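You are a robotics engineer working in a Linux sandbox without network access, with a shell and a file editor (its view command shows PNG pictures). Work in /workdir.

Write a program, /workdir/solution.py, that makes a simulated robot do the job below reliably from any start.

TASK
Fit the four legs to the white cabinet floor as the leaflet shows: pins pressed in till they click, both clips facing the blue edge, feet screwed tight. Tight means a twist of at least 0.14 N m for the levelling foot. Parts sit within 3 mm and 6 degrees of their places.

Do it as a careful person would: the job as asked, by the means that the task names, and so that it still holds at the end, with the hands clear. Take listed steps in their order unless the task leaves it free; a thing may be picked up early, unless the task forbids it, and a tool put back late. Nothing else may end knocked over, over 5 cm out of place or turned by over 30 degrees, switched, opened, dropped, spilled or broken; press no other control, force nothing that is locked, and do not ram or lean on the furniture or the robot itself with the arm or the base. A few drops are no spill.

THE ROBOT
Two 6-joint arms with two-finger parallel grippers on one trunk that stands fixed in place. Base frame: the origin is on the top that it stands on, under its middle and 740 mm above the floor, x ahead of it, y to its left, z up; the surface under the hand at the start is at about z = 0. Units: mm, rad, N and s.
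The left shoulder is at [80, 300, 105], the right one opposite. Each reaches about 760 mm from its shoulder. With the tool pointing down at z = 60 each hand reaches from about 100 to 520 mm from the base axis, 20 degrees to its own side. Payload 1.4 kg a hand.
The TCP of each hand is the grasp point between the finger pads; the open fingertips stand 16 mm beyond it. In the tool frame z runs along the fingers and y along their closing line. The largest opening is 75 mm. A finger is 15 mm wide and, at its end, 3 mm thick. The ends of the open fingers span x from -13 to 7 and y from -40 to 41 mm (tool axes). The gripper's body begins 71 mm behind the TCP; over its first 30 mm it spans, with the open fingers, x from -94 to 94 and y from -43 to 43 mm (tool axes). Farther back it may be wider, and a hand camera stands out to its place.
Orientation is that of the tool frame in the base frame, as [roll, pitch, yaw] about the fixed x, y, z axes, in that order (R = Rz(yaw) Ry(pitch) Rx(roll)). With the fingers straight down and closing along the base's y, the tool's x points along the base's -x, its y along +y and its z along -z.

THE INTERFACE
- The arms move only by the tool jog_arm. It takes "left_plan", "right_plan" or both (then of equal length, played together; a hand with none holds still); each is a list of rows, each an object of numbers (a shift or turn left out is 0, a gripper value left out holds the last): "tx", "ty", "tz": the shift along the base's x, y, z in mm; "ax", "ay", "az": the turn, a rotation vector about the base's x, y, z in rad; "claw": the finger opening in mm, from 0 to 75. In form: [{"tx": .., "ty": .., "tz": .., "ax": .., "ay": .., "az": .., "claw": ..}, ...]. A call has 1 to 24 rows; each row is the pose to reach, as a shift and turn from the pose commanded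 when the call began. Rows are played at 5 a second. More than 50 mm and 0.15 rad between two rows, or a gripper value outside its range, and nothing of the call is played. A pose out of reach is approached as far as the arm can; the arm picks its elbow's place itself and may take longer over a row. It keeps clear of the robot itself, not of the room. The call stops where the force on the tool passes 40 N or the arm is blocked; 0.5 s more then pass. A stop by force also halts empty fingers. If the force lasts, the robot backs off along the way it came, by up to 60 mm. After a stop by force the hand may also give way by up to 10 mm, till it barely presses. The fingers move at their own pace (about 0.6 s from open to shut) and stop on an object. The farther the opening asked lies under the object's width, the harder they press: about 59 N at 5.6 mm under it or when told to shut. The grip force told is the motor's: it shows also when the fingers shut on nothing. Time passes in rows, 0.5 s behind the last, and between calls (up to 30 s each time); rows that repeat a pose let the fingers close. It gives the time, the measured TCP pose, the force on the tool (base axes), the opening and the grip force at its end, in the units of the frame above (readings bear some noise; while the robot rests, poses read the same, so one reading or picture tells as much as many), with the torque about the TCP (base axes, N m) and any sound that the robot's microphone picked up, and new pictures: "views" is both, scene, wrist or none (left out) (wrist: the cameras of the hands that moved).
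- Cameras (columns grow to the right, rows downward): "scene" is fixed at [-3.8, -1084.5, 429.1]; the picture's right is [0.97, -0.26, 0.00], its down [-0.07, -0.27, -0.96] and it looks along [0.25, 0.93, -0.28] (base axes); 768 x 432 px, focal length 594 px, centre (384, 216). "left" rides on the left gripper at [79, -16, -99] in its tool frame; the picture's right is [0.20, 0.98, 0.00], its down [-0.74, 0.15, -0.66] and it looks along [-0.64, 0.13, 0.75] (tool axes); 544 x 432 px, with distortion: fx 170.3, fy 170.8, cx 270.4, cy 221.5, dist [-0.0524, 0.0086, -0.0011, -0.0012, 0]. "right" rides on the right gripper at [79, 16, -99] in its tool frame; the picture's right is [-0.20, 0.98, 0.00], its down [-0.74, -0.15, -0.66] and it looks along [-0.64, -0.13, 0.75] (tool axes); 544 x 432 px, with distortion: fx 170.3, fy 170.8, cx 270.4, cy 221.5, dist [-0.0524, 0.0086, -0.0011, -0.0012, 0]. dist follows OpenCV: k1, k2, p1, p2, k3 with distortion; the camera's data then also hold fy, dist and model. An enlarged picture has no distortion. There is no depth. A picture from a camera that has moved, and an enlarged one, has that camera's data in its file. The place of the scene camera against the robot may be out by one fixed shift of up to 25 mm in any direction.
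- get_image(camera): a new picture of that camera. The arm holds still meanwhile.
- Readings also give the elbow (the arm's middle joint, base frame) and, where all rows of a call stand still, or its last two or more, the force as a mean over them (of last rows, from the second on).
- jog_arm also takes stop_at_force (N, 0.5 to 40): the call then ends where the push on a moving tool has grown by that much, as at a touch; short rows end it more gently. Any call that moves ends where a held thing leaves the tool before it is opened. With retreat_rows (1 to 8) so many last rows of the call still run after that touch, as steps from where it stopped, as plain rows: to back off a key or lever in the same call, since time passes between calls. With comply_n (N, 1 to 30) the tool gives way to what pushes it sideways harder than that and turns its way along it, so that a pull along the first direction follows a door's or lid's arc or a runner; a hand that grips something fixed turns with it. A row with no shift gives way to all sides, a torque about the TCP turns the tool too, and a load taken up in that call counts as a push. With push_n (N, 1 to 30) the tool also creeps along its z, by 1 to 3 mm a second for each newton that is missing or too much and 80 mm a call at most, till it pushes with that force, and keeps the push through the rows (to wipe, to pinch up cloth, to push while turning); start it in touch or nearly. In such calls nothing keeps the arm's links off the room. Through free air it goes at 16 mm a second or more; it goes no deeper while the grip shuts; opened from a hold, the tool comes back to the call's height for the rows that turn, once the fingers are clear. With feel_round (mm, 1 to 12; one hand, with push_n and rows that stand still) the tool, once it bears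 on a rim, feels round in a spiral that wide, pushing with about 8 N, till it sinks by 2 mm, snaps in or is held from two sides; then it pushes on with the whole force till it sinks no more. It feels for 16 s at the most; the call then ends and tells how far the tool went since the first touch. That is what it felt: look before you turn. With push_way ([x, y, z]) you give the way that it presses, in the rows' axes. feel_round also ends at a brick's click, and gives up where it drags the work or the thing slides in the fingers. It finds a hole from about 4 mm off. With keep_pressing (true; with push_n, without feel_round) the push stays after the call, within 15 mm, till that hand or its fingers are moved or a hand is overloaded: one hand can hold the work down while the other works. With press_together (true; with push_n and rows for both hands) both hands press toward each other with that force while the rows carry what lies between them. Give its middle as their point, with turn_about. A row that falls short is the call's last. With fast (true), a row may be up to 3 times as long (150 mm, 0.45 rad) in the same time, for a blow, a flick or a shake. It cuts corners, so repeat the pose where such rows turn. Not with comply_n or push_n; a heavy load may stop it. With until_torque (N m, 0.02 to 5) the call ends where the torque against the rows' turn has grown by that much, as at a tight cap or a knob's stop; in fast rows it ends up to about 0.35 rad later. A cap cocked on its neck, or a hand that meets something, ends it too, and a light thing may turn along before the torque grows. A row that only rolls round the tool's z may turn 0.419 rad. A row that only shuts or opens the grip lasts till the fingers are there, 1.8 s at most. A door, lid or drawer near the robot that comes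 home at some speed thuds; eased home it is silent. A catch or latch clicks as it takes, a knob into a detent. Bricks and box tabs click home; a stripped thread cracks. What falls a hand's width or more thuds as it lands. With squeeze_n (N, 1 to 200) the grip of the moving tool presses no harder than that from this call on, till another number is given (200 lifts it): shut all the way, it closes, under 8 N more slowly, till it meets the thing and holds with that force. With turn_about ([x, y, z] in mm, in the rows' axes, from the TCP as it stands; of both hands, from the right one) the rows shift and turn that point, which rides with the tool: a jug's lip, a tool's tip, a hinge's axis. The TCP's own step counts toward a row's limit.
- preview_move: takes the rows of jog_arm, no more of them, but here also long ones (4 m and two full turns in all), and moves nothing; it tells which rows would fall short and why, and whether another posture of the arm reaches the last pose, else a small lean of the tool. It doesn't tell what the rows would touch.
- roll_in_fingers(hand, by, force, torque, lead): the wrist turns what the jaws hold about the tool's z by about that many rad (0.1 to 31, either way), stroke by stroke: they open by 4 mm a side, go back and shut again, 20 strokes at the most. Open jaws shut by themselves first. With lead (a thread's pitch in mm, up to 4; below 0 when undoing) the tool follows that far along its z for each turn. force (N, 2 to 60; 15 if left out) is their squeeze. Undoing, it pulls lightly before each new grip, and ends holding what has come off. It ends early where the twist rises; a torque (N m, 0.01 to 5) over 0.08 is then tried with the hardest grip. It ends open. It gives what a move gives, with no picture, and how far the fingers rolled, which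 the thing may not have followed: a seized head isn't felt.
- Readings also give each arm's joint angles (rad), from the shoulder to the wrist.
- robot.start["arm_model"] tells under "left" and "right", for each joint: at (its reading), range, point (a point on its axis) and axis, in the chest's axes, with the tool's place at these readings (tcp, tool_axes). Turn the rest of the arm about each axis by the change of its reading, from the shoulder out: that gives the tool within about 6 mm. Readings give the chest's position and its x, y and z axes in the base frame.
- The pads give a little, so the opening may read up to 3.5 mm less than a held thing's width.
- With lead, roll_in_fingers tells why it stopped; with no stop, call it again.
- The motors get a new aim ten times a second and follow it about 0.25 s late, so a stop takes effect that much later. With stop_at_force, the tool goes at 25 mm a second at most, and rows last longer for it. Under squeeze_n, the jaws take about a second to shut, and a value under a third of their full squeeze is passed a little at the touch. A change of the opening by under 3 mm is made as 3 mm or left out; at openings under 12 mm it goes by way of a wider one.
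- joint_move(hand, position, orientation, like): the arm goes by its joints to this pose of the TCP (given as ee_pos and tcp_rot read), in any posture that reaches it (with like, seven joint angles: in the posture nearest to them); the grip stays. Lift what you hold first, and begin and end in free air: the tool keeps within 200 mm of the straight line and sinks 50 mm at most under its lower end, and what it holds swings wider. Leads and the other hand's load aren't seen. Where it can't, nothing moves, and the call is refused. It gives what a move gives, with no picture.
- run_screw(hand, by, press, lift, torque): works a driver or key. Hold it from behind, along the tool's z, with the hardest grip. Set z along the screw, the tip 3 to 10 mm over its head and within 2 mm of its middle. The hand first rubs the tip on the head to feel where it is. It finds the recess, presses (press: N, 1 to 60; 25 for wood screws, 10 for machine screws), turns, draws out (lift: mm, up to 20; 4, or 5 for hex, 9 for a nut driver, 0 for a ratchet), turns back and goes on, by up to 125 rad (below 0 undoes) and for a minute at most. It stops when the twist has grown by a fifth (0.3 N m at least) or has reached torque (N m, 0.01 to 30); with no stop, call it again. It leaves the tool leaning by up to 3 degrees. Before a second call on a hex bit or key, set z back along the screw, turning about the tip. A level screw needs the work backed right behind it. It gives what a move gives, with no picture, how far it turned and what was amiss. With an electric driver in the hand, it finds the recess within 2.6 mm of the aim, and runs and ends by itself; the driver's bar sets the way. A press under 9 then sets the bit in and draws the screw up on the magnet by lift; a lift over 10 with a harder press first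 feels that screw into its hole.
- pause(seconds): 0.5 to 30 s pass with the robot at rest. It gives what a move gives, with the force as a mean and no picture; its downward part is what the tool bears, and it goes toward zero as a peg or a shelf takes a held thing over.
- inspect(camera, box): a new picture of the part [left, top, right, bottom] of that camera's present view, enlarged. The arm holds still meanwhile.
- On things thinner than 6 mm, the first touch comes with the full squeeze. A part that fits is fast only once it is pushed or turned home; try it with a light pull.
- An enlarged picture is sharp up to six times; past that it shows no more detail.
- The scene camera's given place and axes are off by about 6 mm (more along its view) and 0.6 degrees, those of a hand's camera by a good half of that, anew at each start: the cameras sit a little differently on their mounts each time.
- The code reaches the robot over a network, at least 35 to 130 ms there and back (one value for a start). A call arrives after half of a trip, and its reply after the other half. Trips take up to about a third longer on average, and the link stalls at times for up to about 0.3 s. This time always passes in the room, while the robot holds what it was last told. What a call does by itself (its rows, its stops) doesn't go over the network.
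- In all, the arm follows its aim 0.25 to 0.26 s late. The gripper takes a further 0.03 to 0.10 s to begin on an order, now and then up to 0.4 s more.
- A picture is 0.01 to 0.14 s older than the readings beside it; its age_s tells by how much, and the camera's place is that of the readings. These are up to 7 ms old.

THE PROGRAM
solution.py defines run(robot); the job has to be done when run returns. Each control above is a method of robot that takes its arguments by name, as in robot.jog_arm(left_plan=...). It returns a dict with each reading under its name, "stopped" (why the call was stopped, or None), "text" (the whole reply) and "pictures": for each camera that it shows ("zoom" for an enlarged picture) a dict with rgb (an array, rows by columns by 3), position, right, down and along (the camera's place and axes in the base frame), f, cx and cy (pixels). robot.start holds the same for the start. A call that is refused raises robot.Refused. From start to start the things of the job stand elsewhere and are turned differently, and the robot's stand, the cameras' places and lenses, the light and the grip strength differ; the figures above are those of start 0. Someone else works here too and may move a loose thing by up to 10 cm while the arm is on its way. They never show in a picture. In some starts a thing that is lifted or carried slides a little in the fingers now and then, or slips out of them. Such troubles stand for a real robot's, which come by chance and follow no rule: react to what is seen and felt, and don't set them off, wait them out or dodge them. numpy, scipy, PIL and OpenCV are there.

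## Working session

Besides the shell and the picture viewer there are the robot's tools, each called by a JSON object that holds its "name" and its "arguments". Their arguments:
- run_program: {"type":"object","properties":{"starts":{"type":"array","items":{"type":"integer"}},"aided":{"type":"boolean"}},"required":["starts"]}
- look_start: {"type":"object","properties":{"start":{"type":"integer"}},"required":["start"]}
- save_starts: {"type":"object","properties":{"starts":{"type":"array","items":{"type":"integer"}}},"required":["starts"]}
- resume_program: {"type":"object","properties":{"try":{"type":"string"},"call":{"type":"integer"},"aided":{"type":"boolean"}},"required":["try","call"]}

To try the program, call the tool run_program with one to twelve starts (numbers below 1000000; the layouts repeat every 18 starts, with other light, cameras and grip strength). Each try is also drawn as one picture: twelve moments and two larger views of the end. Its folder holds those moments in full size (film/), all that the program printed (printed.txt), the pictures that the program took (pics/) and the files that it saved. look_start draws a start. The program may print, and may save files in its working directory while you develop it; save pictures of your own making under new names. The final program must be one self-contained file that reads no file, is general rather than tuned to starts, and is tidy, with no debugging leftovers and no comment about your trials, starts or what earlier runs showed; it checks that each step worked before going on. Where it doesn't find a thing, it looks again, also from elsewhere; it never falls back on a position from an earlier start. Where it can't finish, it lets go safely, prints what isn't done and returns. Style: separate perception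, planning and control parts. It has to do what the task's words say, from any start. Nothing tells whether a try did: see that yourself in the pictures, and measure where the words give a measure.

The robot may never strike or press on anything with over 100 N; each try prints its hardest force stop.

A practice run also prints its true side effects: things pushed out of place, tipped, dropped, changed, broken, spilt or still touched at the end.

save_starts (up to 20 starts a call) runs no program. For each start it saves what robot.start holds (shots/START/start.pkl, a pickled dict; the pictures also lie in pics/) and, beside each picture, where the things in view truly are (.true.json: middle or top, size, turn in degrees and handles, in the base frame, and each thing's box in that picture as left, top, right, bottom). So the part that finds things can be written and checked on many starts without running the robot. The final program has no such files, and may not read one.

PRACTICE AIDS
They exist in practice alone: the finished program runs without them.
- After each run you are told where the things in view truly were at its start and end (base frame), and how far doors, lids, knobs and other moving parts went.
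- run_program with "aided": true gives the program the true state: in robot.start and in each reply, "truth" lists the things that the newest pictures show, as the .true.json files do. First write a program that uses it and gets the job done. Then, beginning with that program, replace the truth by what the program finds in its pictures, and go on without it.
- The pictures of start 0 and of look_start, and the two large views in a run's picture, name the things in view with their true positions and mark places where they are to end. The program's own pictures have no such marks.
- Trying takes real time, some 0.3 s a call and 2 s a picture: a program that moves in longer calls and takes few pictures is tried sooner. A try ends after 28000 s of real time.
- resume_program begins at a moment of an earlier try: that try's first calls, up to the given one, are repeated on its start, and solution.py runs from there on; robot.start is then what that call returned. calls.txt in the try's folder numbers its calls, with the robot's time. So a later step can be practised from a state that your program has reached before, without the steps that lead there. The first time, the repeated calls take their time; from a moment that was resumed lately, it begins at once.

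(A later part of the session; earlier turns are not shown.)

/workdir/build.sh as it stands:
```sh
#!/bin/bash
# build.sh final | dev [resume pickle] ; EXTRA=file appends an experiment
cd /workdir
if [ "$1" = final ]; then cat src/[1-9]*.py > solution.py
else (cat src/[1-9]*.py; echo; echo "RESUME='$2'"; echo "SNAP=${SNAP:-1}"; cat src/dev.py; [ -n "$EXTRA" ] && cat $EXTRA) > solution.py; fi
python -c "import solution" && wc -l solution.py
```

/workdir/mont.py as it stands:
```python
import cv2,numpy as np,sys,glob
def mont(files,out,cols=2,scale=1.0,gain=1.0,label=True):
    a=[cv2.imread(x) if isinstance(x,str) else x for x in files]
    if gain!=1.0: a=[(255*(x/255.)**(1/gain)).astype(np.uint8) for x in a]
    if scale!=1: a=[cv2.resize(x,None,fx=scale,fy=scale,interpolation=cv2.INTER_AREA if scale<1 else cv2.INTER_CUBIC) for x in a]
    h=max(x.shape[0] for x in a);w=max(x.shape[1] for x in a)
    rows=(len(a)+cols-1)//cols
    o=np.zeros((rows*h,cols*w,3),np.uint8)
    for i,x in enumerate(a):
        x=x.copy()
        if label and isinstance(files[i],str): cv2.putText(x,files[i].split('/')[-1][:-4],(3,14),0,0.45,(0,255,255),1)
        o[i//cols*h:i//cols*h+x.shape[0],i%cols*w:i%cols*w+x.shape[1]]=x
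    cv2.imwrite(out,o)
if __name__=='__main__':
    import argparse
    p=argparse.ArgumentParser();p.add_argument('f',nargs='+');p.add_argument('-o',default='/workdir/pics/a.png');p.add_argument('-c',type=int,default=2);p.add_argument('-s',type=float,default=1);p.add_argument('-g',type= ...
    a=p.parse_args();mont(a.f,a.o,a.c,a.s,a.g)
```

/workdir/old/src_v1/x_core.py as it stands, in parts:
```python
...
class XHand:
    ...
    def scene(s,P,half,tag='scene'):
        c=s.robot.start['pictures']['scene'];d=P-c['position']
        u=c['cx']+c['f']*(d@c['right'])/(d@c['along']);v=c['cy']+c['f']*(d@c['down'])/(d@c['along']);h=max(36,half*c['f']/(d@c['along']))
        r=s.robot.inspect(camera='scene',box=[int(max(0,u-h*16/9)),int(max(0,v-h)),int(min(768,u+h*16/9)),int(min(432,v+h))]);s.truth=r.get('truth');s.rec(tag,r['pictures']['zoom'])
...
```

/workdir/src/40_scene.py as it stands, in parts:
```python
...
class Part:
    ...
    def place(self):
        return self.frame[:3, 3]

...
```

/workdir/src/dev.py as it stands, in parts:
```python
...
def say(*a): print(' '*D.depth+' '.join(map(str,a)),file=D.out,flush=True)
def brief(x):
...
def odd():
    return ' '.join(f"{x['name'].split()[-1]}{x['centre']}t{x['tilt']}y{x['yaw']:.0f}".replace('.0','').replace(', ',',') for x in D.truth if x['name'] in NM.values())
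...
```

View /workdir/pics/s537_0.png

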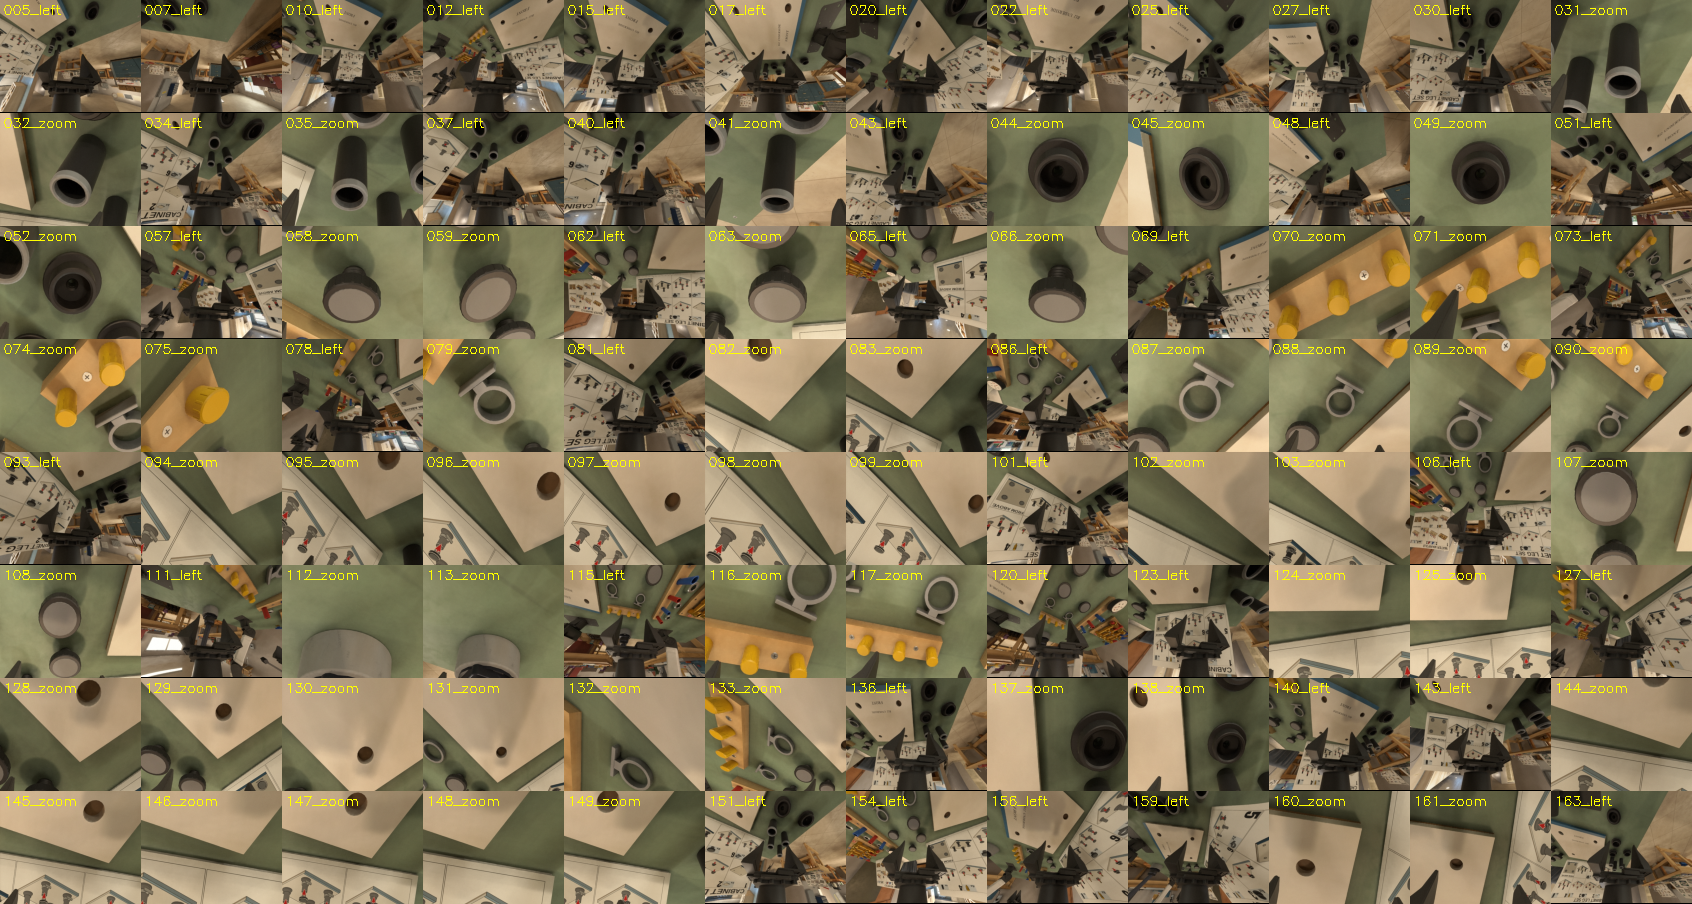

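View /workdir/pics/s537_1.png

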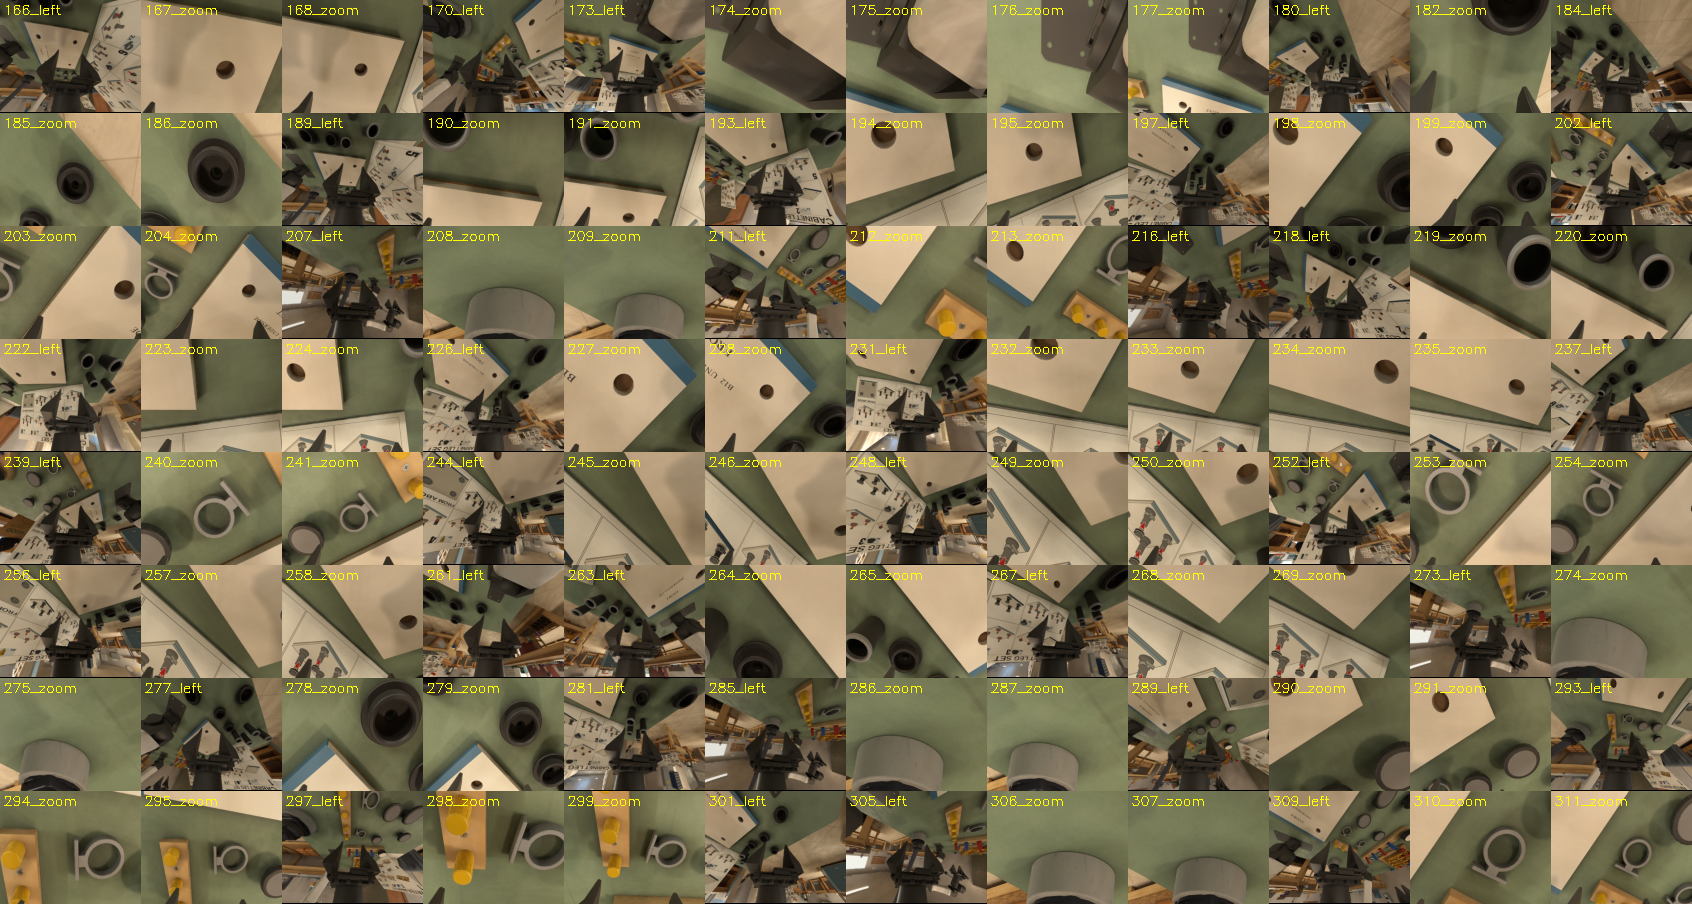

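View /workdir/pics/s537_2.png

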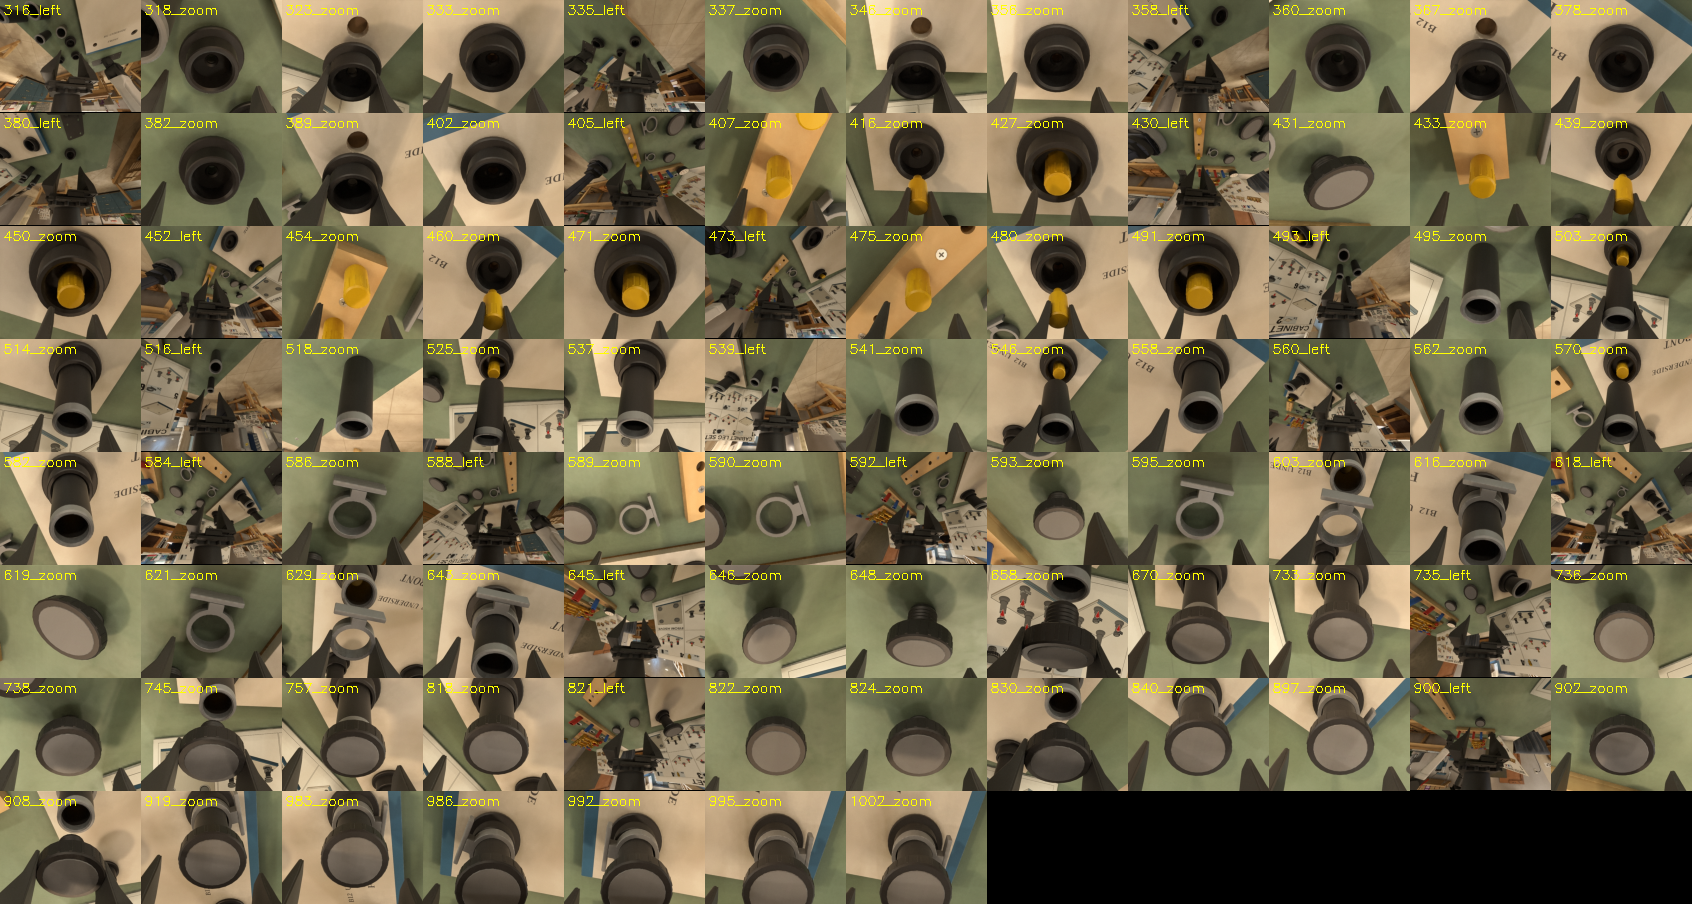

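```bash
cd /workdir; python3 - <<'E'
import glob,cv2
from mont import mont
key=lambda f:int(f.split('/')[-1].split('_')[0])
fs=sorted(glob.glob('runs/036_start549/pics/*.png'),key=key)[3:]
mont(fs[40:136],'pics/s549.png',12,.26)
E
cat src/30_vision.py
```

```text
# ======================================================================================
# Perception
# ======================================================================================

class View:
    """A picture of a hand's camera, with that camera's true pose."""

    def __init__(self, picture, kinematics, q):
        self.kinematics, self.q = kinematics, q
        self.image = picture["rgb"]
        self.size = np.array(self.image.shape[1::-1])
        self.focal = np.array([picture["f"], picture.get("fy", picture["f"])])
        self.centre = np.array([picture["cx"], picture["cy"]]) - 0.5
        self.lens = np.array(picture.get("dist", np.zeros(5)), float)
        self.hidden = np.zeros(self.image.shape[:2], np.uint8)
        self.colours = None
        self.relocate()

    def relocate(self):
        """Work out the camera's pose from the arm's newest calibration."""
        self.hand = self.kinematics.true_pose(self.q)
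        self.camera = self.hand @ self.kinematics.mount

    def distance(self, frame):
        return length(frame[..., :3, 3] - self.camera[:3, 3])

    def project(self, points):
        local = (points - self.camera[:3, 3]) @ self.camera[:3, :3]
        depth = np.maximum(local[..., 2], 0.3 * length(local) + 1e-6)
        x, y = local[..., 0] / depth, local[..., 1] / depth
        k1, k2, p1, p2 = self.lens[:4]
        r2 = x * x + y * y
        gain = 1 + k1 * r2 + k2 * r2 * r2
        return self.centre + self.focal * np.stack([x * gain + 2 * p1 * x * y + p2 * (r2 + 2 * x * x),
                                                    y * gain + p1 * (r2 + 2 * y * y) + 2 * p2 * x * y], -1)

    def scale(self, point):
        """Pixels per mm at the point."""
        return self.focal[0] / max(30.0, (point - self.camera[:3, 3]) @ self.camera[:3, 2])

    def ahead(self, points):
        return unit(points - self.camera[:3, 3]) @ self.camera[:3, 2] > 0.3

    def without(self, things, margin):
        """The view less the pixels that these (frame, convex pieces) cover, and margin mm around them."""
        view = copy.copy(self)
        view.hidden = self.hidden.copy()
        for frame, hulls in things:
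            for hull in hulls:
                points = carry(frame, hull)
                points = ((points[:, None] + points) / 2).reshape(-1, 3) if len(hull) <= 8 else points
                if self.ahead(points).any():
                    outline = cv2.convexHull(np.round(self.project(points)).astype(np.int32))
                    cv2.fillPoly(view.hidden, [outline], 1)
                    cv2.polylines(view.hidden, [outline], True, 1, 1 + int(2 * margin * self.scale(points.mean(0))))
        return view

    def shows(self, pixels, border=4):
        inside = ((pixels > border) & (pixels < self.size - 1 - border)).all(-1)
        return inside & (self.at(self.hidden, pixels) == 0)

    def at(self, layer, pixels):
        index = np.clip(pixels + 0.5, 0, self.size - 1).astype(int)
        return layer[index[..., 1], index[..., 0]]

    def outline(self, shape, frame):
        """The shape's edges that should show: points in its frame, pixels, normals, and whether these point to dark."""
        points, tangents, darker = shape.contours(carry(inverse(frame), self.camera[None, :3, 3])[0])
        pixels = self.project(carry(frame, points))
        run = unit(self.project(carry(frame, points + 0.1 * tangents)) - pixels)
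        normals = np.c_[-run[:, 1], run[:, 0]]
        sign = np.sign(((self.project(carry(frame, points + 0.1 * darker)) - pixels) * normals).sum(1))
        normals[sign < 0] *= -1
        keep = self.shows(pixels)
        return points[keep], pixels[keep], normals[keep], sign[keep] != 0

    def edges(self, pixels, normals, signed, reach):
        """How far along each normal the best edge lies, and how distinct it is (0 to 1)."""
        steps = np.arange(-reach - 2.5, reach + 2.51, 0.5)
        image, colours = self.image.astype(np.float32), 0
        for aside in (-1, 0, 1):
            grid = (pixels + aside * normals[:, ::-1] * [-1, 1])[:, None] + steps[:, None] * normals[:, None]
            colours = colours + cv2.remap(image, grid.astype(np.float32), None, cv2.INTER_LINEAR,
                                          borderMode=cv2.BORDER_REPLICATE) / 3
        slope = 2 * gaussian_filter1d(colours, 1.5, axis=1, order=1)[:, 4:-4]
        strength = np.where(signed[:, None], np.maximum(-slope[..., 0], 0), np.sqrt((slope ** 2).mean(-1)))
        before, middle, after = strength[:, :-2], strength[:, 1:-1], strength[:, 2:]
        contrast = middle / (colours.mean(-1)[:, 5:-5] + 30)
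        peaks = contrast * ((middle >= before) & (middle > after))
        best = (np.sqrt(peaks) * np.exp(-0.5 * (steps[5:-5] / reach) ** 2)).argmax(1)
        row = np.arange(len(best))
        a, b, c = before[row, best], middle[row, best], after[row, best]
        offset = steps[5:-5][best] + np.clip(0.25 * (a - c) / np.minimum(a - 2 * b + c, -1e-6), -0.5, 0.5)
        return offset, np.clip((peaks[row, best] - 0.02) / 0.08, 0, 1)

    def edge_field(self, width):
        """The picture's structure tensor, blurred over so many pixels."""
        smooth = cv2.GaussianBlur(np.log(self.image.astype(np.float32) + 30), None, width)
        slopes = np.stack([cv2.Sobel(smooth, -1, 1, 0), cv2.Sobel(smooth, -1, 0, 1)], -1) * np.float32(width / 8)
        slopes[self.hidden > 0] = 0
        return np.einsum("...ca,...cb->...ab", slopes, slopes) / 3

    def scores(self, shape, frame, candidates, field):
        """How much more of the shape's outline lies on edges than would by chance, for poses near the frame."""
        points, _, normals, _ = self.outline(shape, frame)
        every = max(1, len(points) // 120)

        def score(frames):
            seen = self.at(field, self.project(carry(frames, points[::every])))
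            across = np.einsum("...pab,pa,pb->...p", seen, normals[::every], normals[::every])
            along = np.maximum(seen[..., 0, 0] + seen[..., 1, 1] - across, 0)
            match = np.sqrt(np.clip((np.sqrt(np.abs(across)) - np.sqrt(along)) / 0.15, 0, 1))
            return (match - Fit.CHANCE).sum(-1) * every

        return in_batches(score, candidates, 600)


class Fit:
    """A shape's pose, fitted to the edges of some views. spread: its prior root covariance, as steps of nudged()."""

    CHANCE, ENOUGH = 0.3, 0.45  # shares of an outline on edges: where there is no such thing, and to count as seen

    def __init__(self, shape, views, prior, spread, start=None, reaches=(4, 3, 2, 1.5, 1.5)):
        self.frame = prior if start is None else start
        stiffness = np.linalg.inv(spread @ spread.T)
        self.support, self.count, self.information = 0.0, 0, np.zeros((6, 6))
        for reach in reaches:
            found = [self._matches(shape, view, reach) for view in views]
            jac, miss, weight = (np.concatenate(column) for column in zip(*found))
            if len(miss) < 12:
                self.support, self.count = 0.0, 0
                break
            step, off, width = np.zeros(6), difference(self.frame, prior), max(0.45, reach / 4)
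            for _ in range(4):
                trust = weight / (1 + ((miss - jac @ step) / width) ** 2) ** 1.5
                self.information = (jac.T * trust) @ jac / (1.5 * width) ** 2
                step = np.linalg.solve(self.information + stiffness,
                                       (jac.T * trust) @ miss / (1.5 * width) ** 2 - stiffness @ off)
            self.frame = nudged(self.frame, step)
            agree = np.minimum(1, 2 * weight) * (np.abs(miss - jac @ step) < 0.8)
            self.support, self.count = agree.mean(), agree.sum()
        self.doubt = np.sqrt(np.diag(np.linalg.inv(self.information + stiffness)))

    @property
    def merit(self):
        return self.count * (1 - self.CHANCE / max(self.support, 0.01))

    def convinces(self, count):
        return self.support >= self.ENOUGH and self.count >= count

    def _matches(self, shape, view, reach):
        points, pixels, normals, signed = view.outline(shape, self.frame)
        if not len(points):
            return np.zeros((0, 6)), np.zeros(0), np.zeros(0)
        miss, weight = view.edges(pixels, normals, signed, reach)
        moved = np.stack([view.project(carry(nudged(self.frame, 0.01 * e), points)) for e in np.eye(6)], -1)
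        return ((moved - pixels[..., None]) * normals[..., None]).sum(1) / 0.01, miss, weight


def spread(shift, tilt, yaw=0.01, axes=np.eye(3)):
    """Root covariance of a pose: mm along the axes, degrees about the first two and about the third."""
    out = np.zeros((6, 6))
    out[:3, :3] = axes * shift
    out[3:, 3:] = axes * np.radians(np.r_[np.broadcast_to(tilt, 2), yaw]) * LEVER
    return out


def around(frame, ways, step):
    """The poses on a grid about the frame; each of the ways is a step of nudged() that reaches to the grid's end."""
    lines = [np.linspace(-1, 1, 1 + 2 * int(np.ceil(length(way[:3]) / step + length(way[3:]) / 6)))
             for way in ways]
    steps = np.stack(np.meshgrid(*lines), -1).reshape(-1, len(ways)) @ np.array(ways)
    return pose(turn(steps[:, 3:] / LEVER) @ frame[:3, :3], frame[:3, 3] + steps[:, :3])


def locate(shape, view, priors, doubt, ways, step=0.8):
    """The best of several fits, begun at the likeliest poses of grids about one or more priors."""
    priors, starts = np.reshape(priors, (-1, 4, 4)), []
    field = view.edge_field(max(1.0, 0.56 * step * view.scale(priors[0, :3, 3])))
    for prior in priors:
        candidates = around(prior, ways, step)
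        scores = view.scores(shape, prior, candidates, field)
        for _ in range(3 if len(priors) == 1 else 1):
            starts.append((scores.max(), prior, candidates[scores.argmax()]))
            scores[length(difference(candidates, starts[-1][2]) * [1, 1, 1, 0.2, 0.2, 0.2]) < 1.3] = -np.inf
    reaches = np.maximum(step * np.array([5, 3.7, 2.5, 1.5, 0]), 1.5)
    return max((Fit(shape, [view], prior, doubt, start, reaches)
                for _, prior, start in sorted(starts, key=lambda start: -start[0])[:8]), key=lambda fit: fit.merit)


def colour_classes(image):
    """What each pixel of a wide picture looks like; the grey gripper at its lower edge gives the white balance."""
    light = np.log(cv2.GaussianBlur(image.astype(np.float32), None, 0.7) + 4)
    tint = np.stack([light[..., 1] - light[..., 0], light[..., 1] - light[..., 2]], -1)
    rows, columns = image.shape[:2]
    tint -= np.median(tint[-rows // 8:, columns * 4 // 9:columns * 5 // 9].reshape(-1, 2), 0)
    cool, warm, light = tint[..., 0], tint[..., 1], light.mean(-1)
    green = (cool > 0.06) & (warm > 0.04) & (warm < 0.45)
    light -= np.percentile(light[green], 60) if green.sum() > 2000 else np.median(light)
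    plain = (np.abs(cool) < 0.16) & (np.abs(warm) < 0.25)
    return np.select([(warm > 0.85) & (cool > -0.35), (cool > 0.2) & (warm < 0), green & (light > -0.85),
                      light < -0.55, plain & (light > 0.25), plain],
                     [YELLOW, BLUE, GREEN, DARK, WHITE, GREY], OTHER).astype(np.uint8)


def likeness(views, patches, frames):
    """How well the colours seen agree with a thing's patches (0 to 1), for each frame; near views count more."""
    def score(frames):
        weights = np.array([view.distance(frames) ** -3.0 for view in views])
        total = np.ones(len(frames))
        for points, colours in patches:
            agree, seen, points = [], [], carry(frames, points)
            for view in views:
                pixels = view.project(points)
                shows = view.shows(pixels, 1)
                agree.append((shows & (view.at(view.colours, pixels) & colours > 0)).mean(-1))
                seen.append(shows.mean(-1))
            unseen = 0.15 * (weights * (np.array(seen) > 0)).max(0) + 1e-12
            total *= (weights * agree).sum(0) / ((weights * seen).sum(0) + unseen)
        return total ** (1 / len(patches))

    return in_batches(score, frames, 3000)


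def likeliest(views, patches, frames):
    scores = likeness(views, patches, frames)
    return frames[scores.argmax()], scores.max()


def table_grid(low, high, step, yaws=0.0):
    grid = lattice(np.arange(low[0], high[0] + 0.1, step), np.arange(low[1], high[1] + 0.1, step), yaws)
    return upright(grid * [1, 1, 0], grid[:, 2])


def board_guesses(views, frames, count):
    """Some distinct frames at which the colours look most like the floor; its thin blue edge is made to look broad."""
    views = [copy.copy(view) for view in views]
    for view in views:
        view.colours = view.colours | cv2.dilate(view.colours & BLUE, np.ones((17, 17)))
    scores = likeness(views, BOARD.patches, frames)
    for _ in range(count):
        if scores.max() > 0.4:
            best = frames[scores.argmax()]
            scores[length(frames[:, :2, 3] - best[:2, 3]) + 120 * length(frames[:, :2, 0] - best[:2, 0]) < 36] = 0
            yield best


def find_board(view, near):
    """The cabinet floor near a pose, in one wide picture; None if it doesn't show well."""
    guesses = board_guesses([view], near @ table_grid((-56, -56), (56, 56), 8, np.radians(np.arange(-15, 16, 5))), 3)
    for guess in itertools.chain([near], guesses):
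        for reaches in (12, 8, 5, 3, 2, 2), (25, 17, 12, 8, 5, 3, 2, 2):
            fit = Fit(BOARD, [view], guess, spread(25, 4, 5), reaches=reaches)
            if fit.support > 0.8 and fit.count > 90 and fit.doubt.max() < 4:
                return fit
    return None


def seek_board(views):
    """The pose of the cabinet floor, sought all over the table in wide pictures; None if it isn't found."""
    eye = np.mean([view.camera[:2, 3] for view in views], 0)
    for guess in board_guesses(views, table_grid(eye - 500, eye + 500, 20, np.radians(np.arange(0, 360, 12))), 6):
        for view in views:
            fit = find_board(view, guess)
            if fit and likeness([view], BOARD.patches, fit.frame[None])[0] > 0.6:
                return upright(fit.frame[:3, 3] * [1, 1, 0], yaw_of(fit.frame))
    return None


def find_leaflet(views, board):
    """The leaflet, which faces the robot from behind the floor."""
    frames = upright(board[:3, 3]) @ table_grid((140, -240), (300, 240), 12, np.radians(np.arange(-20, 21, 4)))
    best = likeliest(views, LEAFLET.patches, frames)[0]
    frames = best @ table_grid((-12, -20), (12, 20), 4, np.radians(np.arange(-4, 5)))
    best = likeliest(views, LEAFLET.patches, frames)[0]
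    return Fit(LEAFLET, views, best, spread([5, 5, 0.1], [0.01, 1], 1.5, best[:3, :3]), reaches=(4, 3, 2)).frame


def find_plate(view, ring_fit):
    """A clip, given the fit of its ring: the turn at which its plate shows. Unconvincing if it shows at none."""
    if not ring_fit.convinces(25):
        return ring_fit
    turns = ring_fit.frame @ upright(np.zeros(3), np.radians(np.arange(0, 360, 10)))
    plate = locate(CLIP_PLATE, view, turns, spread(0.4, 0.7, 5), [np.r_[0, 0, 0, UP * LEVER * 0.09]])
    if not plate.convinces(18):
        return Fit(CLIP.shape, [], plate.frame, spread(1, 1), reaches=())
    return Fit(CLIP.shape, [view], plate.frame, spread(1, 0.7, 3))


def find_resting(kind, view, near, reach):
    """A loose part within reach mm of a pose."""
    ways = list(np.eye(6)[:2] * reach)
    if tilt_of(near) > 0.1:
        return locate(kind.shape, view, near, spread([reach, reach, 2], 3, 4), ways + [np.eye(6)[5] * LEVER * 0.06])
    fit = locate(SOUGHT.get(kind, kind.shape), view, near, spread([reach, reach, 1.5], 0.5), ways)
    return find_plate(view, fit) if kind is CLIP else fit


def find_astray(kind, view, place):
    """The pose of a part near a place, standing, fallen over or leaning on something; None if none shows."""
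    standing = [upright(place)] + [kind.standing(place)] * (kind.rest > 0)
    best = max((find_resting(kind, view, near, 28) for near in standing), key=lambda fit: fit.merit)
    for tilts, step in (kind.tilts, 5), (range(12, 125, 16), 10):
        if kind.tilts and not (step > 5 and best.convinces(50)):
            priors = [upright(place, np.radians(np.arange(0, 360, 360 if tilt == 180 else step)))
                      @ kind.resting(np.radians(tilt)) for tilt in tilts]
            fit = locate(kind.shape, view, np.concatenate(priors), spread([12, 12, 6], 6, 6), np.eye(6)[:2] * 16, 1.6)
            if fit.support > Fit.ENOUGH + 0.1 and fit.merit > best.merit:
                best = fit
    return tidied(kind, best.frame) if best.convinces(50) else None


def find_on_leg(kind, view, near):
    """A part on a leg, at about the place and height of a pose; a clip at any turn."""
    reach = np.array([6.4, 6.4, 4 if kind is CLIP else 10])
    fit = locate(SOUGHT.get(kind, kind.shape), view, near, spread(0.75 * reach, 1), np.eye(6)[:3] * reach[:, None])
    return find_plate(view, fit) if kind is CLIP else fit


def find_held(kind, view, grip, reach, swings=(0,)):
    """A part between the fingers, within reach mm of where grip (its pose in the tool frame) has it.

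    swings: the angles (degrees) by which it may have turned about the pads.
    """
    axes = view.hand[:3, :3]
    ways = [np.r_[axis * far, 0, 0, 0] for axis, far in zip(axes.T, (reach, 1.5, reach))]
    doubt = spread([reach, 1.5, reach], 1, 3 if kind is CLIP else 0.01, (view.hand @ grip)[:3, :3])
    doubt[:3, :3] = axes * [reach, 1.5, reach]
    doubt = np.c_[doubt, np.r_[0, 0, 0, axes[:, 1] * np.radians(min(reach / 2, 3)) * LEVER]]
    swung = pose(turn(np.outer(np.radians(swings), [0, 1, 0])), PAD) @ pose(position=-PAD)
    return locate(kind.shape, view, view.hand @ swung @ grip, doubt, ways, 0.8 if len(swings) == 1 else 1.5)


def tidied(kind, frame):
    """A measured pose, less the turn of a round part about its axis and any slight tilt."""
    tilt = tilt_of(frame)
    if kind is CLIP:
        return upright(frame[:3, 3], yaw_of(frame))
    if tilt < 0.1:
        return upright(frame[:3, 3])
    if tilt > np.pi - 0.15:
        return pose(TOOL_DOWN, frame[:3, 3])
    return upright(frame[:3, 3], bearing(frame[:3, 2])) @ pose(turn([0, tilt, 0]))


def sighting(view, fit):
    """A fit of the floor as evidence on the arm: its pose in the camera, and a weight for steps away from it."""
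    lever = np.eye(6)
    lever[:3, 3:] = np.cross(fit.frame[:3, 3] - view.camera[:3, 3], np.eye(3)) / LEVER
    covariance = np.linalg.inv(fit.information + 1e-4 * np.eye(6)) + 0.4 ** 2 * lever @ lever.T
    return view.q, inverse(view.camera) @ fit.frame, np.linalg.inv(np.linalg.cholesky(covariance))


def calibrate(kinematics, sightings, board, board_known):
    """Fit the arm's errors to its sightings of the floor. Returns the floor's pose."""
    q, seen, weights = map(np.array, zip(*sightings))
    count = len(kinematics.errors)

    def placed(x):
        return upright([x[-3], x[-2], 0], x[-1] / LEVER)

    def residual(x):
        kinematics.set_errors(x[:count])
        miss = difference(kinematics.true_pose(q) @ kinematics.mount @ seen, placed(x))
        return np.r_[(weights @ miss[..., None]).ravel(), (x[:count] - kinematics.EXPECTED) / kinematics.SPREAD,
                     (x[count:] - first[count:]) * (10.0 if board_known else 1e-3)]

    first = np.r_[kinematics.errors, board[:2, 3], yaw_of(board) * LEVER]
    best = gauss_newton(residual, first, 4)
    kinematics.set_errors(best[:count])
    return placed(best)
```

View /workdir/pics/s549.png

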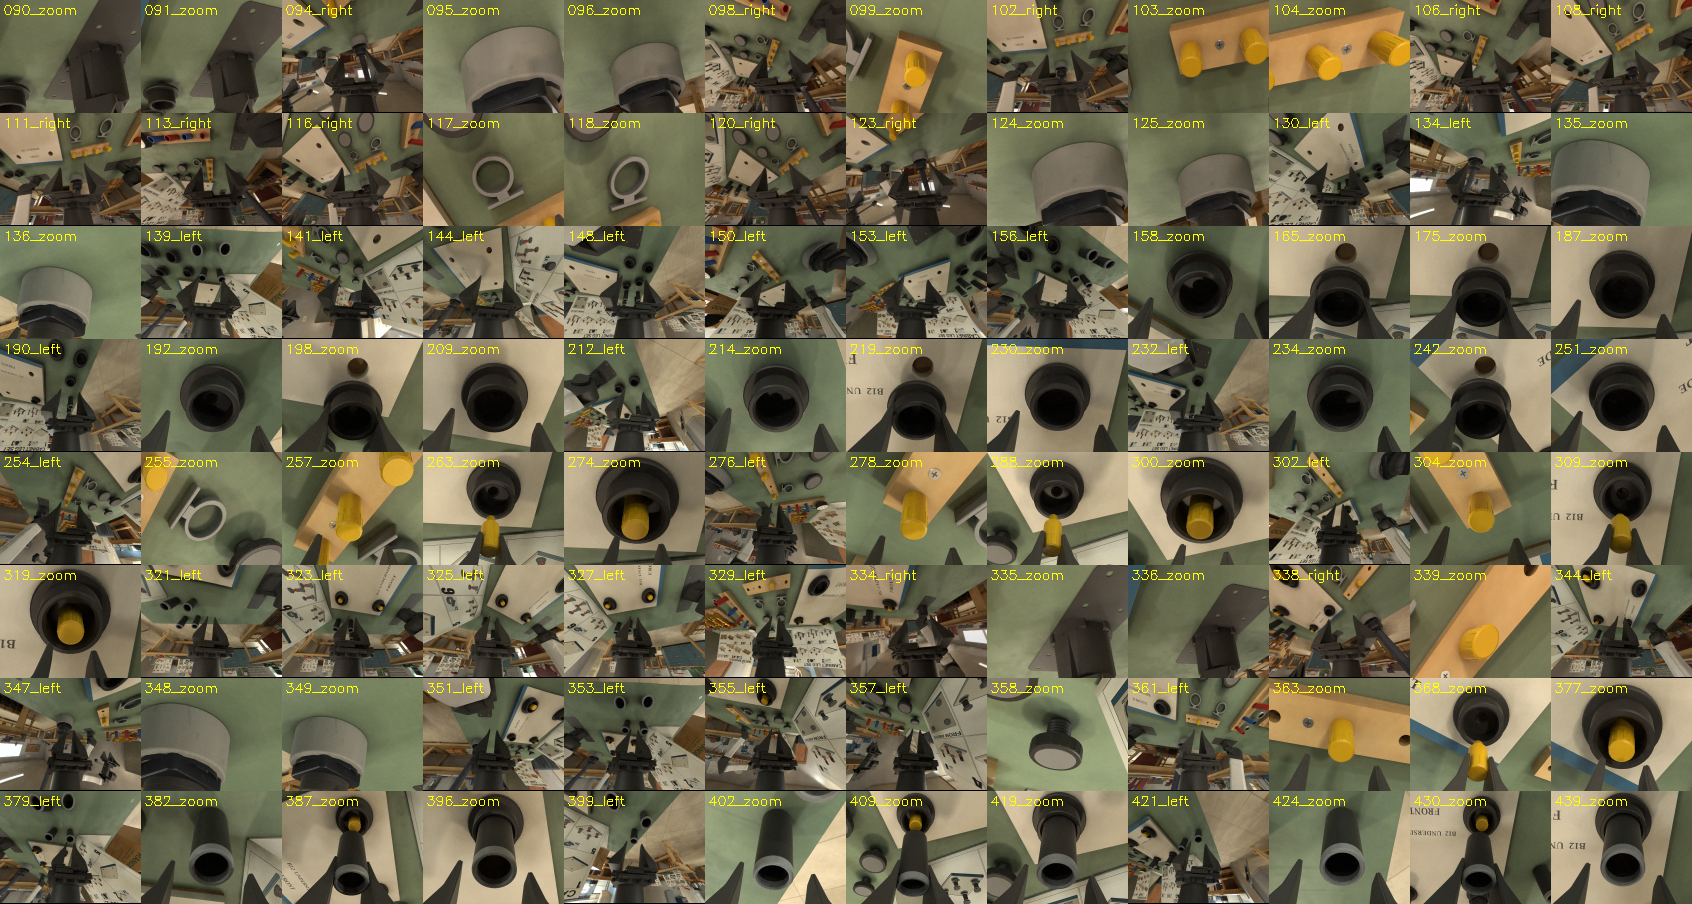

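```bash
cd /workdir; cp -r src old/src_v11; cat src/40_scene.py; cat > x6.py <<'E'

def enough(job,action,kind,hole):
    say('TRUTH',odd());say('LOOSE',brief(job.scene.loose[:5]),[ (p.kind.name,p.place.round().tolist()) for p in job.scene.loose]);return True
E
EXTRA=x6.py ./build.sh dev
```

```text
@dataclass(eq=False)
class Part:
    kind: Kind
    frame: np.ndarray

    @property
    def place(self):
        return self.frame[:3, 3]

    @property
    def middle(self):
        return self.place + self.frame[:3, 2] * self.kind.shape.height / 2

    @property
    def tilt(self):
        return tilt_of(self.frame)

    @property
    def solid(self):
        return self.frame, self.kind.shape.hulls

    @property
    def posts(self):
        """Upright cylinders (x, y, radius, top) that contain the part."""
        lean, out = np.sin(self.tilt), []
        for radius, low, high in self.kind.shape.solids:
            heights = np.linspace(high, low, 2 + int((high - low) * lean / 10) if self.tilt else 1)
            out += [(x, y, radius, z + radius * lean) for x, y, z in carry(self.frame, np.outer(heights, UP))]
        if self.kind is CLIP:
            out += [(x, y, 4.5, z) for x, y, z in carry(self.frame, lattice(-28, np.linspace(-18, 18, 6), 13))]
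        return out


class Ground:
    """The table from above: where it was seen bare, and where something stands that isn't known."""

    LOW, CELL, SIZE = np.array([-200.0, -900.0]), 4.0, (250, 450)
    POINTS = lattice(LOW[0] + CELL * np.arange(SIZE[0]), LOW[1] + CELL * np.arange(SIZE[1]), 0)

    def __init__(self, views, earlier=None):
        bare, seen = np.zeros((2, len(self.POINTS)), bool) if earlier is None else earlier.record.copy()
        for view in views:
            pixels = view.project(self.POINTS)
            shows = view.shows(pixels, 1) & view.ahead(self.POINTS)
            seen |= shows
            bare |= shows & (view.at(view.colours, pixels) == GREEN)
        self.record, self.bare = np.array([bare, seen]), bare.reshape(self.SIZE)
        strange = cv2.morphologyEx((seen & ~bare).reshape(self.SIZE).astype(np.uint8), cv2.MORPH_OPEN, np.ones((4, 4)))
        self.depth = self.CELL * (distance_transform_edt(strange) - distance_transform_edt(1 - strange))

    def at(self, layer, points):
        index = np.clip((points[..., :2] - self.LOW) / self.CELL + 0.5, 0, np.subtract(self.SIZE, 1)).astype(int)
        return layer[index[..., 0], index[..., 1]]


class Scene:
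    """What is known of the things on the table."""

    TALLEST = 80.0  # of what lies about, apart from leaflets

    def __init__(self, bases):
        self.bases = bases
        self.board = self.leaflet = self.ground = None
        self.earlier = None  # the ground as it was mapped before the first search
        self.astray = set()  # the kinds of which a part has left its place
        self.loose, self.racks = [], []
        self.shunned = []  # the hand's poses in which the present step has gone wrong
        self.fitted = [{} for _ in HOLES]  # for each leg, the height of each kind of part on it

    def on_leg(self, hole, height):
        return self.board @ pose(position=HOLES[hole] + UP * height)

    def leg(self, hole):
        return [Part(kind, self.on_leg(hole, height)) for kind, height in self.fitted[hole].items()]

    def parts(self, but_leg=None):
        return self.loose + [part for hole in range(len(HOLES)) if hole != but_leg for part in self.leg(hole)]

    def open_holes(self, kind):
        return [hole for hole in kind.holes if kind not in self.fitted[hole]]

    def lacking(self, kind):
        return len(self.open_holes(kind)) - sum(part.kind is kind for part in self.loose)

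    def add(self, part):
        self.loose.append(part)
        if part.kind is PIN and not part.tilt and self.on_surface(part.place[None])[0, 2] == 0:
            self.racks.append(part.place * [1, 1, 0])

    def over_board(self, points):
        return (np.abs(carry(inverse(self.board), points)[:, :2]) < BOARD_HALF).all(1)

    def on_surface(self, points):
        """The points of the table, the floor or the pins' rack that lie under the given ones."""
        raised = self.over_board(points)
        for rack in self.racks:
            raised |= length(points[:, :2] - rack[:2]) < RACK_RADIUS - 6
        return np.c_[points[:, :2], BOARD_TOP * raised]

    def grounded(self, kind, frame):
        """A measured pose, at the height of the surface that the part must be lying on."""
        above = np.array([0, kind.rest, BOARD_TOP]) - carry(frame, kind.shape.corners)[:, 2].min()
        return shifted(frame, UP * np.clip(min(above, key=abs), -4, 4))

    def fixtures(self):
        """The leaflet and the arms' bases, as (frame, convex pieces)."""
        return [(self.leaflet, LEAFLET.hulls)] + [(upright([*base, 0]), ARM_BASE) for base in self.bases]

    def map_ground(self, views):
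        known = self.fixtures() + [(upright(place), RACK) for place in self.racks] + [(self.board, BOARD.hulls)]
        known += [part.solid for part in self.parts()]
        self.ground = Ground([view.without(known, 6) for view in views], self.earlier)

    def unhidden(self, view, frame, but=None, but_leg=None):
        """The view less the parts that stand nearer to the camera than the frame."""
        def far(place):
            return length(place[:2] - view.camera[:2, 3])

        return view.without([part.solid for part in self.parts(but_leg)
                             if part is not but and far(part.place) < far(frame[:3, 3])], 2)

    def has_room(self, kind, places):
        """Whether the middle of a part could be above each of the places, by all that is known to be there."""
        free = np.ones(len(places), bool)
        for base in self.bases:
            free &= (np.abs(places[:, :2] - base) > (45, 108)).any(1)
        for part in self.parts():
            free &= length(places[:, :2] - part.middle[:2]) > 0.8 * (kind.shape.radius + part.kind.shape.radius)
        return free

    def is_new(self, part):
        return all(length(part.middle - other.middle) > 0.5 * (part.kind.shape.radius + other.kind.shape.radius)
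                   for other in self.parts())

    def within_reach(self, places):
        return (places[:, 0] > self.bases[:, 0].min() - 20) & (length(places[:, None, :2] - self.bases).min(1) < 620)

    def in_plain_view(self, view, part, within):
        clear, pixels = self.unhidden(view, part.frame, but=part), view.project(carry(part.frame, part.kind.bounds(2)))
        return view.distance(part.frame) < within and clear.shows(pixels, 15).all()

    def looks_right(self, view, part):
        frames = part.frame @ table_grid((-4, -4), (4, 4), 2)
        return likeliest([self.unhidden(view, part.frame, but=part)], part.kind.patches, frames)[1] > 0.6

    def unexplained(self, views):
        return [view.without(self.fixtures() + [part.solid for part in self.parts()], 1.5) for view in views]

    def hints(self, views, kind, places):
        """How well the colours agree with a part at each of the places; one that went astray may have fallen over."""
        scores = likeness(views, kind.patches, kind.standing(places))
        return np.maximum(scores, likeness(views, kind.heap, upright(places))) if kind in self.astray else scores

    def proposals(self, views, kind, centre):
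        """Places about a centre where the colours hint at one more part of a kind, the likeliest first."""
        views = self.unexplained(views)
        ground = Ground(views)
        points = self.on_surface(Ground.POINTS[length(Ground.POINTS - centre) < 470])
        clear = ground.bare | self.over_board(Ground.POINTS).reshape(Ground.SIZE)
        roomy = ground.at(cv2.blur(clear.astype(np.float32), (27, 27)), points)
        near_something = ground.at(cv2.erode(ground.bare.astype(np.uint8), np.ones((11, 11))), points) == 0
        keep = (roomy > 0.25) & near_something & self.has_room(kind, points) & self.within_reach(points)
        if kind in self.astray:
            keep &= self.earlier.at(self.earlier.depth, points) < 8
        points, found = points[keep], []
        scores = self.hints(views, kind, points) * np.minimum(1, 0.5 + roomy[keep])
        scores -= np.maximum(0, length(points - centre) - 330) / 700
        if kind in self.astray:
            scores += 0.2 * np.exp(-length((points - centre)[:, :2]) / 60)
        while len(points) and scores.max() > 0.45 and len(found) < 12:
            found.append(points[scores.argmax()])
            scores[length(points - found[-1]) < 1.5 * kind.shape.radius + 8] = 0
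        return found
2436 solution.py
```

{"name": "run_program", "arguments": {"starts": [537,549], "aided": true}}

```text
start 537: the program ran to its end; ended at 90 s after 70 calls; force stops 0; side effects: none; picture: runs/037_start537/film.png
truly, at the start (base frame, mm): cabinet floor middle [310.0, 263.0, 9.0], turned -98.0 degrees; leg socket middle [222.0, 475.0, 18.0], turned -95.0 degrees; leg tube middle [371.0, 461.0, 40.0], turned -82.0 degrees; toe kick clip middle [276.0, 72.0, 7.0], turned -86.0 degrees; leg socket middle [104.0, 451.0, 18.0], turned -56.0 degrees; leg tube middle [390.0, 535.0, 40.0], turned -88.0 degrees; toe kick clip middle [264.0, -48.0, 7.0], turned -103.0 degrees; leg socket middle [310.0, 462.0, 18.0], turned -87.0 degrees; leg tube middle [442.0, 491.0, 40.0], turned -84.0 degrees; leg socket middle [288.0, 557.0, 18.0], turned -112.0 degrees; leg tube middle [481.0, 572.0, 40.0], turned -62.0 degrees; locking pin middle [195.0, 84.0, 27.0], turned -90.0 degrees; levelling foot middle [349.0, 48.0, 19.0], turned -78.0 degrees; locking pin middle [195.0, 38.0, 27.0], turned -90.0 degrees; levelling foot middle [347.0, -66.0, 19.0], turned -87.0 degrees; locking pin middle [195.0, -8.0, 27.0], turned -90.0 degrees
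truly, at the end (base frame, mm): cabinet floor middle [310.0, 263.0, 9.0], turned -98.0 degrees; leg socket middle [222.0, 475.0, 18.0], turned -95.0 degrees; leg tube middle [371.0, 461.0, 40.0], turned -82.0 degrees; toe kick clip middle [276.0, 72.0, 7.0], turned -86.0 degrees; leg socket middle [104.0, 451.0, 18.0], turned -56.0 degrees; leg tube middle [390.0, 535.0, 40.0], turned -88.0 degrees; toe kick clip middle [264.0, -48.0, 7.0], turned -103.0 degrees; leg socket middle [310.0, 462.0, 18.0], turned -87.0 degrees; leg tube middle [442.0, 491.0, 40.0], turned -84.0 degrees; leg tube middle [481.0, 572.0, 40.0], turned -62.0 degrees; locking pin middle [195.0, 84.0, 27.0], turned -90.0 degrees; levelling foot middle [349.0, 48.0, 19.0], turned -78.0 degrees; locking pin middle [195.0, 38.0, 27.0], turned -90.0 degrees; levelling foot middle [347.0, -66.0, 19.0], turned -87.0 degrees; locking pin middle [195.0, -8.0, 27.0], turned -90.0 degrees; levelling foot middle [426.0, 44.0, 19.0], turned -92.0 degrees
Stopped: enough
Not done: fit the socket of leg 4, fit the socket of leg 3, fit the socket of leg 2, fit the socket of leg 1, fit the pin of leg 4, fit the pin of leg 3, fit the pin of leg 2, fit the pin of leg 1, fit the tube of leg 4, fit the tube of leg 3, fit the tube of leg 2, fit the tube of leg 1, fit the clip of leg 2, fit the clip of leg 1, fit the foot of leg 4, fit the foot of leg 3, fit the foot of leg 2, fit the foot of leg 1, straighten the clip of leg 1, straighten the clip of leg 2

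start 549: the program ran to its end; ended at 252 s after 136 calls; force stops 0; side effects: none; picture: runs/037_start549/film.png
truly, at the start (base frame, mm): cabinet floor middle [316.0, 162.0, 9.0], turned -98.0 degrees; leg socket middle [150.0, 371.0, 18.0], turned -83.0 degrees; leg tube middle [372.0, 372.0, 40.0], turned -100.0 degrees; toe kick clip middle [265.0, -35.0, 7.0], turned -93.0 degrees; leg socket middle [156.0, 459.0, 18.0], turned -74.0 degrees; leg tube middle [366.0, 463.0, 40.0], turned -83.0 degrees; leg socket middle [290.0, 367.0, 18.0], turned -82.0 degrees; leg tube middle [452.0, 368.0, 40.0], turned -125.0 degrees; leg socket middle [247.0, 438.0, 18.0], turned -88.0 degrees; leg tube middle [445.0, 468.0, 40.0], turned -74.0 degrees; locking pin middle [195.0, -16.0, 27.0], turned -90.0 degrees; levelling foot middle [343.0, -44.0, 19.0], turned -97.0 degrees; locking pin middle [195.0, -62.0, 27.0], turned -90.0 degrees; levelling foot middle [346.0, -124.0, 19.0], turned -75.0 degrees; locking pin middle [195.0, -108.0, 27.0], turned -90.0 degrees; levelling foot middle [431.0, -44.0, 19.0], turned -74.0 degrees
truly, at the end (base frame, mm): cabinet floor middle [316.0, 162.0, 9.0], turned -98.0 degrees; leg socket middle [150.0, 371.0, 18.0], turned -83.0 degrees; leg tube middle [372.0, 372.0, 40.0], turned -100.0 degrees; toe kick clip middle [265.0, -35.0, 7.0], turned -93.0 degrees; leg socket middle [156.0, 459.0, 18.0], turned -74.0 degrees; leg tube middle [366.0, 463.0, 40.0], turned -83.0 degrees; toe kick clip middle [260.0, -143.0, 7.0], turned -103.0 degrees; leg socket middle [290.0, 367.0, 18.0], turned -82.0 degrees; leg tube middle [452.0, 368.0, 40.0], turned -125.0 degrees; leg socket middle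 [247.0, 438.0, 18.0], turned -88.0 degrees; leg tube middle [445.0, 468.0, 40.0], turned -74.0 degrees; levelling foot middle [343.0, -44.0, 19.0], turned -97.0 degrees; locking pin middle [195.0, -62.0, 27.0], turned -90.0 degrees; levelling foot middle [346.0, -124.0, 19.0], turned -75.0 degrees; locking pin middle [195.0, -108.0, 27.0], turned -90.0 degrees; levelling foot middle [431.0, -44.0, 19.0], turned -74.0 degrees
Stopped: enough
Not done: fit the socket of leg 4, fit the socket of leg 3, fit the socket of leg 2, fit the socket of leg 1, fit the pin of leg 4, fit the pin of leg 3, fit the pin of leg 2, fit the pin of leg 1, fit the tube of leg 4, fit the tube of leg 3, fit the tube of leg 2, fit the tube of leg 1, fit the clip of leg 2, fit the clip of leg 1, fit the foot of leg 4, fit the foot of leg 3, fit the foot of leg 2, fit the foot of leg 1, straighten the clip of leg 1, straighten the clip of leg 2
```

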